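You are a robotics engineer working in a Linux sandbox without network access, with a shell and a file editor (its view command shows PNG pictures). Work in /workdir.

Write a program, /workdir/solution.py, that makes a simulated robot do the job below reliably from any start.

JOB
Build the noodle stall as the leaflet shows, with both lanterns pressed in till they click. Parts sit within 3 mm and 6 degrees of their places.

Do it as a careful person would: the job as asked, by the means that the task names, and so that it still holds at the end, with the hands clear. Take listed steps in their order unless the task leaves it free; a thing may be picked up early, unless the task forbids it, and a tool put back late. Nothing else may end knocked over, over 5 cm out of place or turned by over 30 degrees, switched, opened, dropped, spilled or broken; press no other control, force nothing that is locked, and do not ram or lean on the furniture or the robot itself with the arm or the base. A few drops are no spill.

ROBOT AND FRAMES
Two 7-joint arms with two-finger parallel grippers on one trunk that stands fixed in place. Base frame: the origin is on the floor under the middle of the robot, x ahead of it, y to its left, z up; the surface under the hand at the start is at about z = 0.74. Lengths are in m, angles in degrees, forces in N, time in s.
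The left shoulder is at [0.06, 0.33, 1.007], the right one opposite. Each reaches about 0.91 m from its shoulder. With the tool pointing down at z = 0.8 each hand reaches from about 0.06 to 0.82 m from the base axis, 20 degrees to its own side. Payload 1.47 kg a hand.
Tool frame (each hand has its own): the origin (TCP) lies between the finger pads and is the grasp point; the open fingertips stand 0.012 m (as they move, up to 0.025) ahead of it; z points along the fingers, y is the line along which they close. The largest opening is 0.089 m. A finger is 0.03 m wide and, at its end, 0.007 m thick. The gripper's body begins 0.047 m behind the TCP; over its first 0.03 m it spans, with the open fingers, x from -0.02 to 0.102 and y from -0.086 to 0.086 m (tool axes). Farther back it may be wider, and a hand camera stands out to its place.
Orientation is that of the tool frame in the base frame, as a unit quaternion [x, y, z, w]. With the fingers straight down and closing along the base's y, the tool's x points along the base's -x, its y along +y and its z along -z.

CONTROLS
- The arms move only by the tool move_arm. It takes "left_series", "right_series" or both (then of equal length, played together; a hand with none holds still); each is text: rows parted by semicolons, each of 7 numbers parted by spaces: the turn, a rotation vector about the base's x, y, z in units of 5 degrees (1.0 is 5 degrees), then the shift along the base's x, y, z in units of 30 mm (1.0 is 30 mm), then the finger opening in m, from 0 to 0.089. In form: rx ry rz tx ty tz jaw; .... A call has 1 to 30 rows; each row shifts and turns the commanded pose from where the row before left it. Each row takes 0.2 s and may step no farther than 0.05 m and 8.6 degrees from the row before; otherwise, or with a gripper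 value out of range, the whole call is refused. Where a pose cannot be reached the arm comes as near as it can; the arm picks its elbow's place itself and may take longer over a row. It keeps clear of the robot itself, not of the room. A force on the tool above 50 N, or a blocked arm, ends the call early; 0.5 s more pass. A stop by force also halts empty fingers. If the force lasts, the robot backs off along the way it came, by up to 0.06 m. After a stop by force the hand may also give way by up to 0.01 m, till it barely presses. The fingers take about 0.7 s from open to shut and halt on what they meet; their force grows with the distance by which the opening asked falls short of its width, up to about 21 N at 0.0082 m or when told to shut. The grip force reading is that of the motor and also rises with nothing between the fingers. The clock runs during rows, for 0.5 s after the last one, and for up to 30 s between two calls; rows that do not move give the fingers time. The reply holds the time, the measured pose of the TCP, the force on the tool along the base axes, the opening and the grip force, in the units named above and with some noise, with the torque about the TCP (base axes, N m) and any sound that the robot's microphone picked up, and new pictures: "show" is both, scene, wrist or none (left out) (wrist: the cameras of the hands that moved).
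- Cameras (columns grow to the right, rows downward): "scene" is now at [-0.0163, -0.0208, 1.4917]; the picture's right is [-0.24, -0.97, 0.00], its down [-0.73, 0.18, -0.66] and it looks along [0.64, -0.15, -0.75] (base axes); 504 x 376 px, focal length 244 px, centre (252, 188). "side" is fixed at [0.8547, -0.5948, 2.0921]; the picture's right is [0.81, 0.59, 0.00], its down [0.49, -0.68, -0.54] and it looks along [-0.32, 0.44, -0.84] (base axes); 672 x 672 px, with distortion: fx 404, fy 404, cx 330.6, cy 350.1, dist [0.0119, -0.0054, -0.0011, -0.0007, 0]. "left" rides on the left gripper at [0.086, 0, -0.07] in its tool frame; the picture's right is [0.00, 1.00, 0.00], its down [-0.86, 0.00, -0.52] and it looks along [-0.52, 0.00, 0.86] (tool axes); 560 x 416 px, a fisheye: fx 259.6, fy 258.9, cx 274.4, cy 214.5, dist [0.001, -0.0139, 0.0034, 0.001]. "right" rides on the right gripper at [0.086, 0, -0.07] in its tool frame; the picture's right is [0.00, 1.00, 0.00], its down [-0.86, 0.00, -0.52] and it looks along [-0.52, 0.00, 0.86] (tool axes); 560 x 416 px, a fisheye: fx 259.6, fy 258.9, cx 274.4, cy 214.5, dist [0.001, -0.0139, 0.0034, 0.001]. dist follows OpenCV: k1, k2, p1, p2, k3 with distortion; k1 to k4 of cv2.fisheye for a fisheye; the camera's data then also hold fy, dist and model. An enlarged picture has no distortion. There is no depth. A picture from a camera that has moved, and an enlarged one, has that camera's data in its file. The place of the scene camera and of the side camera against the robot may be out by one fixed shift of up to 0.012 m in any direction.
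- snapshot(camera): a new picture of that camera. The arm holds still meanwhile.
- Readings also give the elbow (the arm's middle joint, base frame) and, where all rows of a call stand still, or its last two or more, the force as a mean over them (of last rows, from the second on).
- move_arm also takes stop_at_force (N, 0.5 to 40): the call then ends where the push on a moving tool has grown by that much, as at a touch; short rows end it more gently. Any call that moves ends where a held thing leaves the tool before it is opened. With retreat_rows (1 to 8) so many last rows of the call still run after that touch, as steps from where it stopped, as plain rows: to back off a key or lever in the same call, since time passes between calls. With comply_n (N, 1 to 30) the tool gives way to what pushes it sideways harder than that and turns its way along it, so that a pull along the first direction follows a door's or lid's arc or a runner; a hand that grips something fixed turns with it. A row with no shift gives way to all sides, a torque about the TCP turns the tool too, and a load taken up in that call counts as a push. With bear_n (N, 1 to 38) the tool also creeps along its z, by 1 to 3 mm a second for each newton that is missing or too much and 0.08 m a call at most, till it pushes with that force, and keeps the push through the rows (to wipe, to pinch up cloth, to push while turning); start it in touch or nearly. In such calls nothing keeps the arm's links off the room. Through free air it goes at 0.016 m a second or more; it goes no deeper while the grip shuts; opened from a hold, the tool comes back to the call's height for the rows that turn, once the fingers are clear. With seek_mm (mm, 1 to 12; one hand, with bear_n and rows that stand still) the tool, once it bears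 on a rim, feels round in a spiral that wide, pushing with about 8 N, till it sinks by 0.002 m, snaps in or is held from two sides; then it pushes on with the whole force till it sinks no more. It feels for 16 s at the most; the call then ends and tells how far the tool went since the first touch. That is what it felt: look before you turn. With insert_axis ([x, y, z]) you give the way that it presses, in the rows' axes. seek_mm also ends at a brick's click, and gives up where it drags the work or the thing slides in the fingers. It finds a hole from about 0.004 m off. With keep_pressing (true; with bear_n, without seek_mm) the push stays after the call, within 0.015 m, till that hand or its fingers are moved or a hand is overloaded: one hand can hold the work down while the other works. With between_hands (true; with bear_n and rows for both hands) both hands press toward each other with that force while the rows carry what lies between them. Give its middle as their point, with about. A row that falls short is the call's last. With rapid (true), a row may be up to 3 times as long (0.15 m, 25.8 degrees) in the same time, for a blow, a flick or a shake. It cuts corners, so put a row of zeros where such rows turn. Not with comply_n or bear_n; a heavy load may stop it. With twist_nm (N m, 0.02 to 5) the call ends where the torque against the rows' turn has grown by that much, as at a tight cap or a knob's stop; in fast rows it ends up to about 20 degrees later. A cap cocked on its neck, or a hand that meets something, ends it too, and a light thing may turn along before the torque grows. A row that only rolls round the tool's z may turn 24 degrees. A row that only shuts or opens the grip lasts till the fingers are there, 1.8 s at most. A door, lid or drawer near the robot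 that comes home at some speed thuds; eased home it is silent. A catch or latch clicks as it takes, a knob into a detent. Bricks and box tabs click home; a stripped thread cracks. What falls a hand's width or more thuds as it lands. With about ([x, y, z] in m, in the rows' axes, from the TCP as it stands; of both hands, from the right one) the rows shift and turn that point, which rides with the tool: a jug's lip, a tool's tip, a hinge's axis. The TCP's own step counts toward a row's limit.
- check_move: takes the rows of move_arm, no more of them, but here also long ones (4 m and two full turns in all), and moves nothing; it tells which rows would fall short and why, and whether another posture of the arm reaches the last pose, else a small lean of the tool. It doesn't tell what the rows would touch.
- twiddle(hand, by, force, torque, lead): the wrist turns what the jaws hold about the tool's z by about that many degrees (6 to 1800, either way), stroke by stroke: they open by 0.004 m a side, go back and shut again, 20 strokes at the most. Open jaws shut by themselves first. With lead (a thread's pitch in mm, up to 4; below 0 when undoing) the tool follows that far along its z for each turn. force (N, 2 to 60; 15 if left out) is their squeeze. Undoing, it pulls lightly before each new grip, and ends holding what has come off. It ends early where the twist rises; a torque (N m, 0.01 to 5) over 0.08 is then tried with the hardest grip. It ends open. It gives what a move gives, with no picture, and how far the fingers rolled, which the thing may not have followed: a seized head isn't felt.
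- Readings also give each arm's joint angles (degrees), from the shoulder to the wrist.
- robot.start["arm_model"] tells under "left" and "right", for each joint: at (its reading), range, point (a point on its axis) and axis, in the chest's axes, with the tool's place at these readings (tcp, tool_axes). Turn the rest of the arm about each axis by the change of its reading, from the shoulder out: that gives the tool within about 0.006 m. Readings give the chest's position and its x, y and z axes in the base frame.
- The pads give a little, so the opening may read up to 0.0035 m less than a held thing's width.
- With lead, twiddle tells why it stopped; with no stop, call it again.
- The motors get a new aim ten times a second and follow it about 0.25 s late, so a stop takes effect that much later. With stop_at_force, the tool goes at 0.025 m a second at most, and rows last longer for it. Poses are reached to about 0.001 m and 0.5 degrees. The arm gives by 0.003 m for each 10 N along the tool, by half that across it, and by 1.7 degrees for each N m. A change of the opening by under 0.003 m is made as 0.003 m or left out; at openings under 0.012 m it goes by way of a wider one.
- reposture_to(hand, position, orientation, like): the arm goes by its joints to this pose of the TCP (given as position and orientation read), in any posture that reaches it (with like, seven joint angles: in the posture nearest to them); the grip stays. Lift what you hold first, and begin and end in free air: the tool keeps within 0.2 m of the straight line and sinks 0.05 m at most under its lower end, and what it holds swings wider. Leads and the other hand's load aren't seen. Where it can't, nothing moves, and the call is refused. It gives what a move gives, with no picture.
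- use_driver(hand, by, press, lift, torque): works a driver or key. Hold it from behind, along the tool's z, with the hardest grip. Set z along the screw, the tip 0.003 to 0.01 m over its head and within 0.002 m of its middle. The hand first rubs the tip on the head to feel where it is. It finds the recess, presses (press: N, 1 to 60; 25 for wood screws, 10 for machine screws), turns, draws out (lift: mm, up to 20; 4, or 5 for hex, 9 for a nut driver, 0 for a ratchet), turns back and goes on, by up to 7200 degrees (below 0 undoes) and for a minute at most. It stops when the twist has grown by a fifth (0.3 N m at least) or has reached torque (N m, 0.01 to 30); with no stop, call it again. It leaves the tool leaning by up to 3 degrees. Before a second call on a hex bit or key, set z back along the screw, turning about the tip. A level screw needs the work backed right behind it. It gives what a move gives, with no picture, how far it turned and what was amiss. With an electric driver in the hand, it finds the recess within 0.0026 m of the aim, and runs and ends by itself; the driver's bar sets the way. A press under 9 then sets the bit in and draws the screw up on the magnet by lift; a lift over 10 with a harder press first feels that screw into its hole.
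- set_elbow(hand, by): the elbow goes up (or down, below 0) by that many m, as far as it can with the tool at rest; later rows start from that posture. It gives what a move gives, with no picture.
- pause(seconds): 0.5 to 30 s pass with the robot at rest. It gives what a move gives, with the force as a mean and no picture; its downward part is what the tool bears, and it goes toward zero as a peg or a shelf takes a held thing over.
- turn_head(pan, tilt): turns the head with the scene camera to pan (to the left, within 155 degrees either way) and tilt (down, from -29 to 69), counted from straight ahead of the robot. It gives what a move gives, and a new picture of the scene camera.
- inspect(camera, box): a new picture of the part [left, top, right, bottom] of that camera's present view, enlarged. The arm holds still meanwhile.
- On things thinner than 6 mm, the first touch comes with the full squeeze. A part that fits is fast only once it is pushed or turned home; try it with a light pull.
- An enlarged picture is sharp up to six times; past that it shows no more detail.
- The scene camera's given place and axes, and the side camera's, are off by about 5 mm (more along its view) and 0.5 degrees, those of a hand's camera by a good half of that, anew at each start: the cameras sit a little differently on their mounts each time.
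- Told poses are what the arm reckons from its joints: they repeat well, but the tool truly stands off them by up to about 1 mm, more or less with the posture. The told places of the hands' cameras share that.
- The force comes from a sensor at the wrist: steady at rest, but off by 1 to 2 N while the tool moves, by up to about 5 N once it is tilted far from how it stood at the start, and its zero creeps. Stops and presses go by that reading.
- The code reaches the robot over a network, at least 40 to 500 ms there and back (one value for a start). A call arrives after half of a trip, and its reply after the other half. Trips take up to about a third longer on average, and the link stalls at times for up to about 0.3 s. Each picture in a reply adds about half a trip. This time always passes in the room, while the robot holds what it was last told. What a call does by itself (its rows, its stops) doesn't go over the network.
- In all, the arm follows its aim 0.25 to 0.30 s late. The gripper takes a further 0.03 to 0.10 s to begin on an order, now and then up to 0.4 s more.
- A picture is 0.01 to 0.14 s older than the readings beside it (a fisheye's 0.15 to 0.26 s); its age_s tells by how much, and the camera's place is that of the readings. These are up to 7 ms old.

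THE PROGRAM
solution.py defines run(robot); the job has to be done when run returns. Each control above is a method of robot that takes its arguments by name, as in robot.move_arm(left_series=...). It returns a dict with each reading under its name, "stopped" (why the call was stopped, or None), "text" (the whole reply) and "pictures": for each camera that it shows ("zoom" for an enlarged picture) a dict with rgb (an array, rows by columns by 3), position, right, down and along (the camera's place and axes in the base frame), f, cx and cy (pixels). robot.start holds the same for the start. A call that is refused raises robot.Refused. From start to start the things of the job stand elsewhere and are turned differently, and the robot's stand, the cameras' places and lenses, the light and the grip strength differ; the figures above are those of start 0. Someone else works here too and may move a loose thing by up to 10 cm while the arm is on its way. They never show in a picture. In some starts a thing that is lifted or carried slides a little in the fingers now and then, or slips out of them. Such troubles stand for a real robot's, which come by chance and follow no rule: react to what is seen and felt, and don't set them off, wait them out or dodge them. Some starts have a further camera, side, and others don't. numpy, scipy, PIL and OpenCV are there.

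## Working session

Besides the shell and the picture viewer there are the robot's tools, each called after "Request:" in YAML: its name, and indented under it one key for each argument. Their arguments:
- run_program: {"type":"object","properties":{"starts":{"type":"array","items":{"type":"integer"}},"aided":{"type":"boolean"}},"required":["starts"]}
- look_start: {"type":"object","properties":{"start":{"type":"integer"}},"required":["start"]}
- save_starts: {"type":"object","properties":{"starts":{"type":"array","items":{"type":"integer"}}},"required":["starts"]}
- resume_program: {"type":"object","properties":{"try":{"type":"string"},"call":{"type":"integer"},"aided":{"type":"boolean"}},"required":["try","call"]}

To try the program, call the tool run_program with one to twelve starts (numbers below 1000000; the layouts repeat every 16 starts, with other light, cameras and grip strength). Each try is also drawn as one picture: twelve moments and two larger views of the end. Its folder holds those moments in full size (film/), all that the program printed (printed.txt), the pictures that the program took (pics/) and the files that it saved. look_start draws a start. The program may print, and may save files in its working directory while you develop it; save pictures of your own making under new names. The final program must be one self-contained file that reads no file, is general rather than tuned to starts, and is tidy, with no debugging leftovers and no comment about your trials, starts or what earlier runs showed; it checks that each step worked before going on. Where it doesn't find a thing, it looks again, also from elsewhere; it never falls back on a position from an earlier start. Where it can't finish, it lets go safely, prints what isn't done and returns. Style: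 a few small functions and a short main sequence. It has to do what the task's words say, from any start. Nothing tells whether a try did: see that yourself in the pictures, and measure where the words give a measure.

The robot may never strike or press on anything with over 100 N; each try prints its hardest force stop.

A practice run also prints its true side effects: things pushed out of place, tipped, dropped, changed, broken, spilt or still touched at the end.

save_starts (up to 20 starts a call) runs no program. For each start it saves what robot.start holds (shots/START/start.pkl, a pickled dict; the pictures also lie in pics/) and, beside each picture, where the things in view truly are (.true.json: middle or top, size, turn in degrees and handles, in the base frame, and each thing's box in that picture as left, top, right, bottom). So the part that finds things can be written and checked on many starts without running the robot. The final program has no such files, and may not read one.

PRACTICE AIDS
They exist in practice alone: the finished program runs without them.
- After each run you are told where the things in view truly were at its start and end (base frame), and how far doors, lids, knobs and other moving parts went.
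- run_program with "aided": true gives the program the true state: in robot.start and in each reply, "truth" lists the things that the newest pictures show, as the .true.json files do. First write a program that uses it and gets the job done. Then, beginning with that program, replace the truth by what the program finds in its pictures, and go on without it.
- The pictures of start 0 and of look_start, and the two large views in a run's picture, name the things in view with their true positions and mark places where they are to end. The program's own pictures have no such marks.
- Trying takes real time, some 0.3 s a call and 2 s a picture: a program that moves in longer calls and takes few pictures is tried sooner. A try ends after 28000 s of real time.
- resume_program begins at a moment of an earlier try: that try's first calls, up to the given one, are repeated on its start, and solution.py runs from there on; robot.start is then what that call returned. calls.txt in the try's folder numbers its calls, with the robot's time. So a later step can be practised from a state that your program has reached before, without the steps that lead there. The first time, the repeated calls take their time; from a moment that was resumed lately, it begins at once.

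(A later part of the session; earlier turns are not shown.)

```bash
cd /workdir; cat src/e_plan.py
```

```text
# ---------------------------------------------------------------- planning

JAWS = pose(turn=180 * unit(X + Y))
GAP = 5


class Ground:
    """A height map of things, in cells of 1 mm, widened by several margins."""
    CORNER, SIZE, MARGINS = np.array([-200, -900]), np.array([1400, 1700]), (2, 5, 9, 16, 55)

    def __init__(self, things, level):
        heights = np.full(self.SIZE, level, np.float32)
        for thing in things:
            for solid in thing.shape.solids:
                corners = carry(thing.T, solid.corners)[:, :2] - self.CORNER
                low, high = (np.clip(v, 0, self.SIZE).astype(int) for v in (corners.min(0), corners.max(0) + 2))
                x, y = (axis + corner for axis, corner in zip(np.ogrid[low[0]:high[0], low[1]:high[1]], self.CORNER))
                top, bottom = np.full(high - low, np.inf), np.full(high - low, -np.inf)
                for a, b, c, d in solid.planes @ inv(thing.T):
                    if c > 1e-4:
                        top = np.minimum(top, (a * x + b * y + d) / -c)
                    else:
                        bottom = np.maximum(bottom, (a * x + b * y + d) / max(-c, 1e-4))
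                patch = heights[low[0]:high[0], low[1]:high[1]]
                np.maximum(patch, top, out=patch, where=top >= bottom)
        self.level, self.maps = level, {}
        for before, margin in zip((0,) + self.MARGINS, self.MARGINS):
            form = cv2.MORPH_ELLIPSE if margin < 20 else cv2.MORPH_RECT
            heights = cv2.dilate(heights, cv2.getStructuringElement(form, (2 * (margin - before) + 1,) * 2))
            self.maps[margin] = heights

    def overlap(self, points, margin):
        """How far each set of points must rise to clear everything within that margin sideways."""
        i, j = np.moveaxis((points[..., :2] - self.CORNER + 0.5).clip(0, self.SIZE - 1).astype(int), -1, 0)
        return (self.maps[margin][i, j] - points[..., 2]).max(-1)

    def has_room(self, shape, T):
        return np.mean(self.overlap(carry(T, shape.skin)[:, None], 2) > 5) < 0.15

    def lay(self, shape, T):
        """The pose in which something laid down like this comes to rest, tilted by what lies under it."""
        middle = carry(T, shape.skin.mean(0))
        tilts = np.multiply.outer(range(0, 40, 3), carry(spins(range(0, 360, 15)), X)).reshape(-1, 3)
        poses = pose(middle, tilts) @ pose(-middle) @ T
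        lifts = self.overlap(carry(poses, shape.outline), 2)
        return raised(poses[lifts.argmin()], lifts.min())

    def arm_overlap(self, arm, poses):
        wrist, elbow = arm.posture(poses)[2:]
        return self.overlap(np.stack([wrist + share * (elbow - wrist) for share in (0, 0.2, 0.4)], -2), 55) + 60

    def crowding(self, arm, poses, hand):
        """A cost for how near the hand comes to things at these poses (inf: it touches)."""
        points = carry(poses, hand.shape.outline)
        costs = [np.where(self.overlap(points, margin) > -gap, cost, 0)
                 for margin, gap, cost in ((2, 1.5, np.inf), (5, 2, 3), (9, 4, 1), (55, -800, np.inf))]
        return sum(costs) + np.where(self.arm_overlap(arm, poses) > 0, np.inf, 0)

    def rise(self, arm, poses, points):
        """How far these poses must rise for the hand and its load to pass freely."""
        return np.maximum(self.overlap(carry(poses, points), 16) + 14, self.arm_overlap(arm, poses))


def sweep(start, end, whole_turns, bulge, power):
    """Tool poses from start to end, turning about the vertical by so many whole turns more.

    The higher the power, the more upright the tool is on the way.
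    """
    leans = [swing(-Z, T[:3, 2]) for T in (start, end)]
    begin, finish = (pose(turn=-lean) @ pose(turn=rotvec(T)) for lean, T in zip(leans, (start, end)))
    yaw, shift = rotvec(finish @ inv(begin))[2] + 360 * whole_turns, (end - start)[:3, 3]
    tilting = norm(leans[1] - leans[0]) if power == 1 else power * norm(leans, axis=1).max()
    t = np.linspace(0, 1, int(max((norm(shift) + 3 * norm(bulge)) / 24, (abs(yaw) + tilting) / 7)) + 2)[:, None]
    at = start[:3, 3] + t * shift + np.sin(np.pi * t) * bulge
    return pose(at, (1 - t) ** power * leans[0] + t ** power * leans[1]) @ spins(t[:, 0] * yaw) @ begin


def route(arm, end, ground, points, onward=()):
    """The lowest free way for the hand to that pose: straight up, across, and straight down.

    The arm must be able to go on from there through the onward poses. None if there is no such way.
    """
    options = []
    for bulge, power, whole_turns in product((0 * X, -70 * X, 70 * X, 90 * Y, -90 * Y), (1, 4), (0, 1, -1)):
        path = sweep(arm.aim, end, whole_turns, bulge, power)
        roll = np.unwrap(arm.posture(path)[1], period=360)
        roll += 360 * np.round((arm.roll - roll[0]) / 360)
        over_loose = ground.level + 68 - carry(path, points)[..., 2].min(1)
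        needed = path[:, 2, 3] + np.maximum(ground.rise(arm, path, points), over_loose).clip(0)
        apart = np.abs(np.subtract.outer(*[np.arange(len(path))] * 2))
        path[:, 2, 3] = (needed - 15 * (apart - 1).clip(0)).max(1)
        strain = arm.posture(path)[0].clip(0, 4).max() + (np.abs(roll[len(path) // 5:]).max() - 165).clip(0) / 10
        options.append((norm(bulge) + len(path) / 2 + np.ptp(np.r_[path[:, 2, 3], end[2, 3]]) + 20 * strain, path))
    for _, path in sorted(options, key=first)[:16]:
        if arm.reaches([*path[:-1:len(path) // 22 + 1], path[-1], end, *onward]):
            return steps_to(arm.aim, path[0], 20) + list(path) + steps_to(path[-1], end, 20)
    return None


Grip = namedtuple("Grip", "pose width opening cost")


def grip_on(kind, frame, bite, gap, cost):
    """The grip that closes along the frame's x axis, comes along its -z and passes its origin by the bite."""
    points = carry(inv(frame), kind.shape.outline)
    between = points[(np.abs(points[:, 1]) < 15) & (points[:, 2] > -bite) & (points[:, 2] < 25)]
    width = int(round(np.ptp(between[:, 0]))) if len(between) else 0
    if not 3 < width < WIDEST_JAW - 2:
        return None
    T = frame @ pose((between[:, 0].max() - width / 2) * X) @ JAWS @ pose((bite - fingertip(width)) * Z)
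    grip = Grip(T, width, min(max(width + 2 * gap, 16), WIDEST_JAW), cost)
    hand = open_hand(grip).shape
    clash = kind.shape.contains(carry(T, hand.outline)) or hand.contains(carry(inv(T), kind.shape.outline))
    return None if clash else grip


def open_hand(grip):
    return gripper(grip.width + 1, grip.opening)


@lru_cache(None)
def proper_grips(kind):
    """The grips by which such a part can be put in, in the part's frame."""
    pitches = range(-180, 180, 10) if kind.round else range(-40, 41, 10)
    grips = []
    for shift, pitch, flip, bite, aside in product(kind.shifts, pitches, (0, 180), kind.bites, kind.asides):
        frame = pose(kind.hub + shift * Y, pitch * X) @ spins(flip) @ pose(aside * Y)
        end_on = max(0, 1 - angle(carry(frame, (0, 86, 70 + fingertip(kind.width) - bite)) - kind.hub, Z) / 40)
        cost = abs(shift) / 25 + abs(aside) / 14 + 2 * (1 - bite / kind.bites[0]) + 2 * end_on
        grips.append(grip_on(kind, frame, bite, GAP, cost))
    return [grip for grip in grips if grip]


@lru_cache(None)
def makeshift_grips(kind):
    """More grips, which are good enough to move such a part aside or hand it over."""
    grips, holds = [], [(0, kind.hub[2], X), *kind.holds]
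    bites = (8, 4, 2) if kind.round else (8, 4, 2, 0, -1.5)
    for (y, z, across), pitch, flip, bite in product(holds, range(-180, 180, 15), (0, 180), bites):
        frame = pose((0, y, z), swing(X, across)) @ pose(turn=pitch * X) @ spins(flip)
        grips.append(grip_on(kind, frame, bite, 3, 1 + 6 / max(bite, 1.5)))
    return proper_grips(kind) + [grip for grip in grips if grip]


class Station:
    """A place where a part is taken or put down, with the tool's poses there for each grip.

    failures are the arms and tool poses that did not work here before.
    """

    def __init__(self, kind, T, grips, ground, failures=()):
        lying = kind.round and abs(T[2, 2]) < 0.9
        level = spins(np.degrees(np.arctan2(-T[2, 0], T[2, 1])) if lying else 0)
        self.kind, self.grips, self.ground, self.failures, self.known = kind, grips, ground, failures, {}
        self.tools = T @ level @ kind.turns @ np.array([grip.pose for grip in grips])[:, None]

    def awkward(self, arm):
        """For each grip and each of the part's turns, what speaks against it for this arm."""
        if arm not in self.known:
            lean, cant = angle(self.tools[..., :3, 2], -Z), np.abs(self.tools[..., 2, 1])
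            doubt = sum(1.5 + 3 * (dot(self.tools[..., :3, :3], tool[:3, :3]).sum(-1) > 2.8)
                        for other, tool in self.failures if other is arm)
            ruled_out = (lean > 62) | (cant > 0.3) & self.kind.round
            cost = np.where(ruled_out, np.inf, lean / 40 + (lean / 45) ** 2 + 10 * cant + doubt)
            tools = self.tools[np.isfinite(cost)]
            cost[np.isfinite(cost)] += arm.strain(tools) + arm.strain(raised(tools, 60 + self.kind.sink))
            self.known[arm] = cost
        return self.known[arm]

    def choices(self, arm, grip):
        """The tool poses with this grip that the arm can take, and their whole costs."""
        if (arm, grip) not in self.known:
            cost = self.awkward(arm)[grip]
            tools = self.tools[grip][np.isfinite(cost)]
            cost = cost[np.isfinite(cost)] + self.ground.crowding(arm, tools, open_hand(self.grips[grip]))
            self.known[arm, grip] = tools[np.isfinite(cost)], cost[np.isfinite(cost)]
        return self.known[arm, grip]

    def options(self, arm):
        """For each grip that the arm can take here: its cost, the grip and the tool pose."""
        choices = [(grip, *self.choices(arm, i)) for i, grip in enumerate(self.grips)]
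        return [(grip.cost + costs.min(), grip, tools[costs.argmin()]) for grip, tools, costs in choices if len(tools)]


# An arm takes a part from here to there, or drags it if there is no grip. relay is the other arm's transfer from there.
Transfer = namedtuple("Transfer", "cost arm grip here there final relay", defaults=(np.inf, *[None] * 4, True, None))


def plan_transfer(start, end, arms):
    """The best arm, and its poses here and there, to take a part from one station to another in one grip."""
    best, costs = Transfer(), np.array([grip.cost for grip in start.grips])
    for rank, arm in enumerate(arms):
        least = rank + costs + start.awkward(arm).min(1) + end.awkward(arm).min(1)
        for grip in np.argsort(least):
            if least[grip] >= best.cost:
                break
            here, cost_here = start.choices(arm, grip)
            there, cost_there = end.choices(arm, grip) if len(here) else ((), ())
            if len(there):
                rolls = arm.posture(here)[1][:, None], arm.posture(there)[1]
                turning = np.abs(rolls[0] - rolls[1]) / 300 + np.abs(rolls[0] - arm.roll) / 600
                total = rank + costs[grip] + cost_here[:, None] + cost_there + turning
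                i, j = np.unravel_index(np.argmin(total), total.shape)
                if total[i, j] < best.cost:
                    best = Transfer(total[i, j], arm, start.grips[grip], here[i], there[j])
    return best


def free_places(part, base, ground):
    """Pairs of poses on the mat to let the part go in and for it to rest in, near and well clear ones first."""
    places = np.array(list(product(range(-210, 61, 30), range(-390, 391, 30), [MAT_TOP], range(0, 360, 30))))
    pairs = base @ pose(places[:, :3], places[:, 3:] * Z)[:, None, None] @ np.array(part.kind.stages)
    pairs = np.random.default_rng(part.detours).permutation(pairs.reshape(-1, 2, 4, 4))[:2500]
    x, y, _ = np.moveaxis(carry(inv(base) @ pairs[:, 1], part.shape.corners), -1, 0)
    on_mat = ((x > (-205 if part.kind.round else -230)) & (x < 80) & (np.abs(y) < 410)).all(1)
    pairs = pairs[on_mat & (ground.overlap(carry(pairs[:, 1], part.shape.outline), 16) < 1)]
    crowding = ground.overlap(carry(pairs[:, 1], part.shape.corners), 55).clip(10)
    return pairs[np.argsort(crowding + norm(pairs[:, 1, :3, 3] - part.hub, axis=1) / 10)]


def plan_direct(part, goal, arms, ground):
    """The transfer that takes the part to the goal in one grip."""
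    end = Station(part.kind, goal, proper_grips(part.kind), ground, part.failed_puts)
    return plan_transfer(Station(part.kind, part.T, end.grips, ground, part.failed_takes), end, arms)


def plan_detour(part, goal, arms, base, ground):
    """The transfer to a place on the mat from which the part can be taken to the goal."""
    kind, best = part.kind, Transfer()
    start = Station(kind, part.T, makeshift_grips(kind), ground, part.failed_takes)
    end = Station(kind, goal, proper_grips(kind), ground, part.failed_puts)
    if plan_transfer(start, start, arms).arm:
        for tried, (T, rest) in enumerate(free_places(part, base, ground)[:150]):
            if tried > 20 and best.cost < 40 + 6 * part.detours:
                break
            cost = 2 + 6 * part.detours + min(plan_transfer(Station(kind, rest, end.grips, ground), end, arms).cost, 40)
            if cost < best.cost:
                move = plan_transfer(start, Station(kind, raised(T, 3), start.grips, ground), arms)
                best = min(best, move._replace(cost=cost + move.cost, final=False), key=first)
    return best


def hands_apart(one, other):
    """Whether each of two hands can come to its grip on a part, and leave, while the other is there."""
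    backs = pose(np.outer((0, -25, -50), Z))
    return not any(open_hand(a).shape.contains(carry(inv(a.pose) @ b.pose @ backs, open_hand(b).shape.outline), 6)
                   for a, b in ((one, other), (other, one)))


def plan_handover(part, goal, arms, ground):
    """The transfer that holds the part out in the air, for the other hand to take it to the goal."""
    kind, best = part.kind, Transfer()
    start = Station(kind, part.T, makeshift_grips(kind), ground, part.failed_takes)
    end = Station(kind, goal, proper_grips(kind), ground, part.failed_puts)
    meetings = pose((400, 0, ground.level + 310), Rotation.random(3000, 0).as_rotvec(degrees=True)) @ pose(-kind.hub)

    def effort(arm, grip):
        tools = meetings @ grip.pose
        return arm.strain(tools) + (angle(tools[:, :3, 2], (100, -arm.shoulder[1], -300)) / 30) ** 2

    for giver, taker in (arms, arms[::-1]):
        pairs = [(20 + a[0] + b[0], *a[1:], *b[1:]) for a, b in product(start.options(giver), end.options(taker))]
        for cost, edgewise, here, proper, there in sorted(pairs, key=first)[:400]:
            edgewise = edgewise._replace(pose=inv(part.T) @ here)
            if cost + 1 < best.cost and hands_apart(edgewise, proper):
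                costs = cost + effort(giver, edgewise) + effort(taker, proper)
                T = meetings[costs.argmin()]
                relay = Transfer(0, taker, proper, T @ proper.pose, there)
                move = Transfer(costs.min(), giver, edgewise, here, T @ edgewise.pose, False, relay)
                best = min(best, move, key=first)
    return best


def plan_drag(part, arms, ground, floor):
    """The stroke with shut fingers on top of the part that gets it best clear of other things."""
    points, best = carry(part.T, part.shape.outline), Transfer()
    top = points[points[:, 2] > points[:, 2].max() - 1].mean(0)
    shifts = np.multiply.outer((20, 35, 50), carry(spins(range(0, 360, 15)), X)).reshape(-1, 3)
    touching = [(ground.overlap((points + share * shifts[:, None])[:, :, None], margin) > 2).mean(1)
                for share, margin in [*product((0.2, 0.4, 0.6, 0.8, 1), (2, 5)), (1, 9), (1, 16)]]
    tools = pose(top + (fingertip(0) + 1) * Z) @ spins(range(0, 360, 15)) @ DOWN
    for arm, (cost, shift) in product(arms, zip(30 * sum(touching) + norm(shifts, axis=1) / 50, shifts)):
        if np.isfinite(floor((top + 2 * shift)[None])):
            ends = tools, pose(shift) @ tools
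            costs = cost + sum(arm.strain(T) + ground.crowding(arm, T, gripper(0, 0)) for T in ends)
            T = tools[costs.argmin()]
            best = min(best, Transfer(costs.min(), arm, None, T, pose(shift) @ T, False), key=first)
    return best


def plan_look(point, arms, ground, things, distance, slant, roll, aside):
    """The arm and the tool pose to see the point from about that distance and slant, at about that roll."""
    leans = [0 * X] + [lean * carry(spins(way), X) for lean in (12, 25, 40) for way in range(0, 360, 30)]
    turns = (pose(turn=leans)[:, None] @ spins(range(0, 360, 15)) @ DOWN).reshape(-1, 4, 4)
    hand, options = gripper(LOOKING_JAW, LOOKING_JAW).shape.outline, []
    for (rank, arm), stretch in product(enumerate(arms), (1, 1.3, 1.7)):
        cameras = turns @ arm.mount
        sight = unit(cameras[:, :3, :3] @ (aside, -0.14, 1))
        poses = pose(point - stretch * distance * sight - cameras[:, :3, 3]) @ turns
        wanted = arm.roll if roll is None else roll
        costs = (2 * rank + 5 * (stretch - 1) + arm.strain(poses) + angle(turns[:, :3, 2], -Z) / 40
                 + np.abs(angle(sight, -Z) - slant) / 15 + np.abs(arm.posture(poses)[1] - wanted) / 60)
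        options += [(cost, arm, T) for cost, T in zip(costs, poses) if cost < np.inf]
    for screens, (_, arm, T) in product((things, []), sorted(options, key=first)[:1500]):
        if ground.rise(arm, T, hand) < 0 and not hidden(point[None], (T @ arm.mount)[:3, 3], screens)[0]:
            return arm, T
    raise Trouble("no free place to look from")
```

```bash
cd /workdir; cat src/a_geometry.py src/b_kit.py
```

```text
"""Build the noodle stall in the leaflet's order.

Every part has a model made of convex solids. Parts are found by their colours, measured by
fitting the model's edges to the hand cameras' pictures, and put in with guarded moves.
Lengths are in mm, angles in degrees, and poses are 4 x 4 matrices.
"""
from collections import namedtuple
from contextlib import suppress
from functools import cached_property, lru_cache
from itertools import cycle, product

import cv2
import numpy as np
from numpy.linalg import inv, norm
from scipy.spatial import ConvexHull
from scipy.spatial.transform import Rotation

X, Y, Z = np.eye(3)


class Trouble(Exception):
    """A step did not work."""


class DeadEnd(Exception):
    """Trying again will not help."""


# ---------------------------------------------------------------- poses and solids

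def first(entry):
    return entry[0]


def dot(a, b):
    return np.einsum("...i,...i", a, b)


def unit(v):
    return v / np.sqrt(dot(v, v) + 1e-30)[..., None]


def pose(at=(0, 0, 0), turn=(0, 0, 0)):
    """Pose from a position and a rotation vector; stacks of them give a stack of poses."""
    at, turn = np.broadcast_arrays(np.asarray(at, float), np.asarray(turn, float))
    T = np.zeros(at.shape[:-1] + (4, 4))
    turns = Rotation.from_rotvec(turn.reshape(-1, 3).copy(), degrees=True)
    T[..., :3, :3] = turns.as_matrix().reshape(at.shape + (3,))
    T[..., :3, 3], T[..., 3, 3] = at, 1
    return T


def spins(angles):
    return pose(turn=np.multiply.outer(angles, Z))


def rotvec(T):
    return Rotation.from_matrix(T[..., :3, :3]).as_rotvec(degrees=True)


def angle(a, b):
    return np.degrees(np.arctan2(norm(np.cross(a, b), axis=-1), dot(a, b)))


def swing(a, b):
    """Rotation vector of the shortest turn from direction a to direction b."""
    return unit(np.cross(a, b) + 1e-7 * np.cross(a, X + 2 * Y)) * angle(a, b)[..., None]


def carry(T, points):
    moved = np.atleast_2d(points) @ np.swapaxes(T[..., :3, :3], -1, -2) + T[..., None, :3, 3]
    return moved[..., 0, :] if np.ndim(points) == 1 else moved


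def raised(T, height):
    return pose(np.multiply.outer(height, Z)) @ T


def along_edges(edges, step):
    """Evenly spaced points on the edges, and the edges' directions there."""
    ways = edges[:, 1] - edges[:, 0]
    ends = np.cumsum(norm(ways, axis=1))
    marks = np.arange(step / 2, ends[-1] if len(ends) else 0, step)
    i = np.searchsorted(ends, marks)
    return edges[i, 1] - unit(ways[i]) * (ends[i] - marks)[:, None], unit(ways[i])


class Solid:
    """A convex solid lofted through rings. An edge is two ends and two face normals."""

    def __init__(self, colour, *rings):
        v = np.array(rings, float)
        w = np.roll(v, -1, 1)
        sides = unit(np.cross((w - v)[:-1] + (w - v)[1:], np.diff(v + w, axis=0)))
        caps = unit(np.cross(v, w).sum(1))[:, None].repeat(v.shape[1], 1)
        faces = np.concatenate([-caps[:1], sides, caps[-1:]])
        around = np.stack([v, w, faces[:-1], faces[1:]], 2)
        lengthwise = np.stack([v[:-1], v[1:], sides, np.roll(sides, 1, 1)], 2)
        self.colour, self.corners = colour, v.reshape(-1, 3)
        self.edges = np.concatenate([around, lengthwise]).reshape(-1, 4, 3)
        self.hull = ConvexHull(self.corners)
        self.planes = np.unique(self.hull.equations.round(5), axis=0)
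        self.centre = self.corners.mean(0)
        self.radius = norm(self.corners - self.centre, axis=1).max()

    def depth(self, points):
        """How far inside the solid each point lies."""
        return -(points @ self.planes[:, :3].T + self.planes[:, 3]).max(-1)

    def hides(self, points, eye):
        outside = points @ self.planes[:, :3].T + self.planes[:, 3] + 0.3
        slope = (eye - points) @ self.planes[:, :3].T
        crossing = -outside / np.where(slope == 0, 1e-9, slope)
        return np.where(slope < 0, crossing, 0).max(1) < np.where(slope >= 0, crossing, 1).min(1)

    def mesh(self, step):
        """Points all over the surface, about this far apart."""
        points = []
        for triangle in self.corners[self.hull.simplices]:
            count = int(2 * np.ptp(triangle, axis=0).max() / step) + 1
            a, b = np.array([ab for ab in product(range(count + 1), repeat=2) if sum(ab) <= count]).T / count
            points.append(np.c_[a, b, 1 - a - b] @ triangle)
        points = np.concatenate(points)
        return points[np.unique((points / step).round(), axis=0, return_index=True)[1]]

    def skin(self, area):
        """Points strewn over the surface, one for each such area, and their normals."""
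        rng = np.random.default_rng(0)
        triangles = self.corners[self.hull.simplices]
        sizes = norm(np.cross(*(triangles[:, 1:] - triangles[:, :1]).swapaxes(0, 1)), axis=1) / 2
        i = np.searchsorted(np.cumsum(sizes), np.arange(area / 2, sizes.sum(), area))
        weights = rng.dirichlet(np.ones(3), len(i))
        return (triangles[i] * weights[..., None]).sum(1), self.hull.equations[i, :3]


class Shape:
    """Solids, with the outlines of holes and prints (marks) on their faces, and the prints' colour (ink)."""

    def __init__(self, *solids, marks=(), ink=None):
        facing = [0 * m + 0.9 * unit(np.cross(m, np.roll(m, -1, 0)).sum(0)) for m in marks]
        rims = [np.stack([m, np.roll(m, -1, 0), normal, normal], 1) for m, normal in zip(marks, facing)]
        self.solids = solids
        self.edges = np.concatenate([s.edges for s in solids] + rims)
        self.corners = np.concatenate([s.corners for s in solids])
        area = sum(s.hull.area for s in solids) / 300
        skins = [s.skin(area) for s in solids]
        self.skin, self.normals = (np.concatenate(column) for column in zip(*skins))
        self.colours = np.repeat([s.colour for s in solids], [len(p) for p, _ in skins])
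        for mark in marks if ink else ():
            self.colours[((self.skin > mark.min(0) - 0.5) & (self.skin < mark.max(0) + 0.5)).all(1)] = ink

    @cached_property
    def outline(self):
        """Points on the corners, edges and faces, close enough together that no part can pass between them."""
        sharp = self.edges[dot(self.edges[:, 2], self.edges[:, 3]) < 0.85]
        faces = [s.mesh(s.radius ** 0.5) for s in self.solids]
        points = np.concatenate([self.corners, along_edges(sharp, 5)[0], *faces])
        return points[np.max([s.depth(points) for s in self.solids], 0) < 0.5]

    def contains(self, points, margin=0):
        return any((s.depth(points) > -margin).any() for s in self.solids)


def circle(radius, z, x=0, y=0):
    a = np.radians(np.arange(0, 360, 15))
    return np.c_[np.cos(a), np.sin(a), 0 * a] * radius + (x, y, z)


def oblong(dx, dy, z, x=0, y=0):
    return np.array([(-1, -1, 0), (1, -1, 0), (1, 1, 0), (-1, 1, 0)]) * (dx / 2, dy / 2, 0) + (x, y, z)


def box(colour, dx, dy, bottom, top, x=0, y=0):
    return Solid(colour, oblong(dx, dy, bottom, x, y), oblong(dx, dy, top, x, y))


def lathe(colour, *profile, x=0, y=0):
    return Solid(colour, *(circle(radius, z, x, y) for radius, z in profile))


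def sheet(colour, thickness, *outline):
    """A flat piece standing across x, from its outline in (y, z)."""
    return Solid(colour, *([(x, y, z) for y, z in outline] for x in (-thickness / 2, thickness / 2)))


def beam(colour, length, *outline):
    """A piece lying along y, from its outline in (x, z)."""
    return Solid(colour, *([(x, y, z) for x, z in outline] for y in (length / 2, -length / 2)))


# ---------------------------------------------------------------- the kit

WOOD, BROWN, BLUE, RED, TEAL, BLACK, WHITE, MAT, PALE, CARD, TABLE, KNOWN = range(12)
MAT_TOP, TABLE_TOP = -18, -27
PAIR = (-1, 1)


class Kind:
    """A sort of part. It stands on its origin and is gripped across its x axis at its hub.

    colour    what it is searched by
    middle    the point round which that colour shows
    bites     how far the fingertips may pass the hub, best first
    shifts    how far along y from the hub it may be gripped
    asides    how far from the middle of the pads the hub may lie
    sink      how far it goes down from meeting the stall until it is seated
    turns     the turns about z that leave it the same
    downs     its directions that can point down when it lies about, the steadiest first
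    tips      directions that may point down when it is let go, for it to tip over from there
    bearer    the sort of part that it rests on, if that is not the base
    holds     other places (y, z) and directions across which it can be gripped to move it aside or hand it over
    twin      whether only small edges at its ends tell it from itself upside down
    lead      how far it is tilted about x as it goes in
    play      how far to the side of its seat it may seem to be when it is in
    squeeze   how much narrower than it the fingers are told to shut
    """

    def __init__(self, name, shape, colour, hub=0, width=0, bites=(), shifts=(0,), asides=(0,), sink=12,
                 turns=(0, 180), downs=(-Z, X), tips=(), bearer=None, holds=(), twin=False, lead=0, play=4,
                 squeeze=99, middle=()):
        self.name, self.shape, self.colour, self.hub, self.width = name, shape, colour, hub * Z, width
        self.bites, self.shifts, self.asides, self.holds, self.squeeze = bites, shifts, asides, holds, squeeze
        self.sink, self.bearer, self.twin, self.lead, self.play = sink, bearer, twin, lead, play
        self.middle = np.array(middle or (self.hub if len(turns) > 2 else shape.skin.mean(0)))
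        self.turns, self.round = spins(turns), len(turns) > 2
        self.rests = [self.stand(self.face(down)) for down in downs]
        self.leans = [self.stand(carry(pose(turn=tilt * Y), -Z)) for tilt in range(-69, 70, 23)]
        self.stages = [(T, T) for T in self.rests[:2]] + [(self.stand(down), self.rests[0]) for down in tips]

    def face(self, down):
        """The normal of the side on which it comes to rest when that direction is turned down."""
        planes = ConvexHull(self.shape.corners).equations
        clearance = -(planes[:, :3] @ self.shape.skin.mean(0) + planes[:, 3])
        return planes[np.argmax(planes[:, :3] @ down / clearance), :3]

    def stand(self, down):
        """Its pose on a level floor at z = 0, with that direction down and its middle over the origin."""
        T = pose(turn=swing(down, -Z)) @ pose(-self.middle)
        return raised(T, -carry(T, self.shape.corners)[:, 2].min())


def card(colour, length, height, prints, ink, axis=Y):
    """A piece of card with prints, outlined as (z, y), on its front (-x) and, turned about the axis, on its back."""
    y, faces = length / 2, pose(height / 2 * Z, [0 * axis, 180 * axis]) @ pose((-2, 0, -height / 2), -90 * Y)
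    return Shape(sheet(colour, 4, (2 - y, 0), (y - 2, 0), (y, 2), (y, height), (-y, height), (-y, 2)),
                 marks=[carry(face, outline) for outline in prints for face in faces], ink=ink)


def rails(x, y, length, gap):
    return [box(WOOD, 6, length, MAT_TOP, MAT_TOP + 12.5, x + side * (gap + 6) / 2, y) for side in PAIR]


def bushing(x, y, radius):
    return lathe(WOOD, (radius, MAT_TOP), (radius, MAT_TOP + 12), x=x, y=y)


ANY = range(0, 360, 15)
STOOL = Kind("stool", Shape(lathe(WOOD, (4, 0), (5, 1), (5, 32)),
                            lathe(BLUE, (12, 32), (12, 40.4), (10.6, 42))),
             BLUE, 36.5, 24, (8, 5, 3), asides=(0, -7, 7), turns=ANY, downs=(X, Z, -Z), tips=[X + Z / 2],
             holds=[(0, 22, X), (0, 14, X), (0, 5, X)])
LANTERN = Kind("lantern", Shape(lathe(WOOD, (2, 0), (3, 1.2), (3, 12)), lathe(BLACK, (5.5, 12), (5.5, 16)),
                                lathe(BLACK, (3.25, 16), (3.25, 46)), lathe(BLACK, (6, 78), (6, 81)),
                                lathe(RED, (6, 46), (9.9, 49.1), (10.5, 50.2), (11.95, 56), (11.95, 68),
                                      (10.5, 73.8), (9.9, 74.9), (6, 78))),
               RED, 62, 24, (10, 7, 4), asides=(0, -7, 7), turns=ANY, downs=(X,), squeeze=5.5,
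               holds=[(0, 22, X), (0, 14, X), (0, 6, X)])
POST = Kind("post", Shape(lathe(WOOD, (4.5, 0), (6, 1.5), (6, 124)), lathe(WOOD, (3.5, 124), (3.5, 134), (1.9, 136))),
            WOOD, 110, 12, (22, 10, 4), asides=(0, -7, 7, -11, 11), turns=ANY, downs=(X,),
            holds=[(0, 62, X), (0, 20, X)], twin=True)
BLOCK = Kind("counter block", Shape(Solid(BROWN, oblong(19, 129, 0), oblong(22, 132, 1.5), oblong(22, 132, 52))),
             BROWN, 42, 22, (12, 6), (0, -15, 15), holds=list(product((-58, 58), [26], (X, Z))), twin=True)
PLANK = Kind("counter plank", Shape(box(WOOD, 36, 188, 0, 7),
                                    marks=[circle(11.5, 7), circle(6.75, 7, y=80), circle(6.75, 7, y=-80)]),
             WOOD, 3.5, 36, (7.5, 4.5), (0, -20, 20), sink=72, downs=(-Z,), bearer=POST, lead=1.5)
POT = Kind("pot", Shape(lathe(BLACK, (10, 0), (11, 1), (11, 22)), lathe(WOOD, (12, 22), (12, 24), (3, 27)),
                        lathe(WOOD, (3, 27), (3, 31))),
           (WOOD, BLACK), 22, 24, (10, 6, 3), asides=(0, -7, 7), sink=7, turns=ANY, bearer=PLANK)
GABLE = Kind("gable beam", Shape(sheet(BROWN, 14, (-54, 16), (54, 16), (54, 27.7), (0, 50.4), (-54, 27.7)),
                                 box(BROWN, 14, 112.4, 0, 16),
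                                 *(box(BROWN, 14, 7.7, 0, 6, y=side * 60.05) for side in PAIR),
                                 *(box(BROWN, 14, 5.1, 0, 16, y=side * 66.45) for side in PAIR)),
             BROWN, 34, 14, (12, 6), (0, -12, 12), bearer=POST, holds=[(-44, 16, Z), (44, 16, Z)])
CURTAIN = Kind("curtain", Shape(box(WOOD, 5.8, 186.5, 30, 42), box(BLACK, 2, 139, 0, 30)),
               WOOD, 36, 6, (9, 5), (0, -15, 15), sink=10, turns=(0,), downs=(X, -X), bearer=GABLE,
               holds=[(-88, 36, Z), (88, 36, Z)])
ROOF = Kind("roof", Shape(beam(TEAL, 200, (-72, 3.6), (-72, 0), (0, 30.2), (0, 33.8)),
                          beam(TEAL, 200, (0, 33.8), (0, 30.2), (72, 0), (72, 3.6)),
                          box(BROWN, 14, 200, 30.6, 49.3), marks=[oblong(4.5, 85.2, 49.3)]),
            TEAL, 42, 14, (8, 5, 2), (0, -20, 20), sink=18, turns=(0,), downs=(-Z,), bearer=GABLE, play=2.5)
MENU = Kind("menu wall", card(CARD, 136, 108, [oblong(37.3, 12.8, 0, 78.4, 17.73 * (i - 2.5)) for i in range(6)], PALE),
            (WOOD, PALE), 98, 4, (15, 8), (0, -15, 15), turns=(0,), downs=(X,), twin=True, lead=1.2,
            holds=[(51 * a, 54 + 37 * b, unit(Y - a * b * Z)) for a in PAIR for b in PAIR])
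WINDOW = Kind("window wall", card(CARD, 64, 78, [oblong(13.5, 14.8, 0, z, y) for z in (33.7, 48.7, 63.7)
                                                 for y in (-15.9, 0, 15.9)], PALE),
              (WOOD, PALE, WHITE), 68, 4, (15, 8), (0, -22, 22), downs=(X,), twin=True, lead=2.4,
              holds=[(0, 10, Y), (0, 30, Y), (-22, 39, Z), (22, 39, Z)])
SIGN = Kind("sign", card(PALE, 84, 42, [circle(1, 0) * (6, 7.7, 0) + (24, -26.7, 0)], RED, Z),
            (PALE, WHITE, RED, BROWN), 32, 4, (12, 6), (0, -18, 18), sink=8, turns=(0,), downs=(X,), bearer=ROOF,
            holds=[(-34, 21, Z), (34, 21, Z), (0, 10, Y)], twin=True, lead=2, middle=(-2, -26.7, 24))

# The base and the bench round it, measured from the middle of the four post holes.
PLATE = box(WOOD, 170, 200, MAT_TOP, 0, x=-20)
BASE = Kind("base", Shape(PLATE, marks=[
    *(circle(6.2, 0, x, y) for x in (-48, 48) for y in (-80, 80)),
    *(circle(5.2, 0, -87, y) for y in (-46, 0, 46)), *(circle(3.15, 0, -87, y) for y in (-86, 86)),
    *(oblong(65.1, 4.4, 0, 5, y) for y in (-80, 80)), oblong(4.4, 137.1, 0, 48), oblong(23.2, 133.2, 0, -48)]),
    WOOD, turns=(0,), downs=(-Z,))
BENCH = Kind("bench", Shape(
    box(MAT, 327, 836, TABLE_TOP, MAT_TOP, x=-75.5),
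    *(box(WOOD, 48, 8, MAT_TOP, -8, -210, y) for y in (-40, 50)),
    *rails(-163, -270, 111, 3), *rails(-115, 300, 110, 4.5), *rails(-211, 300, 68, 4.5),
    *rails(-163, 250, 50, 4.5), *rails(-163, 350, 50, 4.5),
    *(bushing(55, y, 12) for y in (-165, -225, -285, -345)), *(bushing(-5, y, 11) for y in (-165, -225, -285)),
    bushing(-5, -345, 9), bushing(-65, -345, 9),
    box(BLUE, 280, 270, TABLE_TOP, 80, 245, -490), box(WHITE, 1200, 100, TABLE_TOP, 2000, 0, -675)), MAT)
BASE_ON_MAT = Kind("base", Shape(PLATE, *(box(MAT, 170, 40, TABLE_TOP, MAT_TOP, -20, y) for y in (-125, 125))),
                   WOOD, turns=(0,), downs=(-Z,))
LEAFLET = Kind("leaflet", Shape(beam(WHITE, 420, (0, 0), (130, 0), (125.5, 269))), WHITE, turns=(0,), downs=(-Z,))

# What is packed: in a rack (x, y, z) or loose (None).
PACKED = [(ROOF, None), (BLOCK, None), *[(GABLE, None)] * 2, *[(LANTERN, None)] * 2, *[(STOOL, None)] * 3,
          (POT, None), (PLANK, (-210, 5, -8)), (CURTAIN, (-163, -270, MAT_TOP)), (MENU, (-115, 300, MAT_TOP)),
          (SIGN, (-211, 300, MAT_TOP)), *((WINDOW, (-163, y, MAT_TOP)) for y in (250, 350)),
          *((POST, (55, y, MAT_TOP)) for y in (-165, -225, -285, -345))]

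# The leaflet's steps: what goes where on the base.
STEPS = [(BLOCK, pose((-48, 0, -12))), *((STOOL, pose((-87, y, -12))) for y in (0, 46, -46)),
         (MENU, pose((48, 0, -12))), *((WINDOW, pose((5, y, -12), 90 * Z)) for y in (-80, 80)),
         *((POST, pose((x, y, -12))) for x in (48, -48) for y in (80, -80)),
         (PLANK, pose((-48, 0, 40))),
         (POT, pose((-48, 0, 40))), *((LANTERN, pose((-87, y, -12))) for y in (86, -86)),
         *((GABLE, pose((0, y, 112), 90 * Z)) for y in (80, -80)),
         (CURTAIN, pose((-60, 0, 88))), (ROOF, pose((0, 0, 133))), (SIGN, pose((0, 0, 174.3)))]


class Thing:
    """A part, or anything else that is in the way, and where it is (None: not known)."""

    def __init__(self, kind, T=None):
        self.kind, self.shape, self.T, self.goal, self.lost = kind, kind.shape, T, None, False
        self.origin, self.detours, self.failed_takes, self.failed_puts = None, 0, [], []

    @property
    def hub(self):
        return carry(self.T, self.kind.hub)

    @property
    def corners(self):
        return carry(self.T, self.shape.corners)

    def overturned(self):
        return self.T @ pose(self.shape.solids[0].corners[:, 2].max() * Z, 180 * Y)

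    def aligned(self, goal):
        """Of the poses that are as good as the goal, the one nearest to the present pose."""
        choices = goal @ (spins(np.arange(0, 360, 0.25)) if self.kind.round else self.kind.turns)
        return choices[np.argmin(norm(rotvec(inv(choices) @ self.T), axis=1))]

    def error(self, goal):
        """How far its middle is from that pose, and by how much it is turned from it."""
        offset = inv(self.aligned(goal)) @ self.T
        middle = (self.shape.corners.min(0) + self.shape.corners.max(0)) / 2
        return carry(offset, middle) - middle, norm(rotvec(offset))

    def sits(self, seat):
        """Whether it is down in that seat, as far as pictures can tell."""
        shift, turn = self.error(seat)
        return norm(shift[:2]) < self.kind.play and abs(shift[2]) < 2.8 and turn < 5
```

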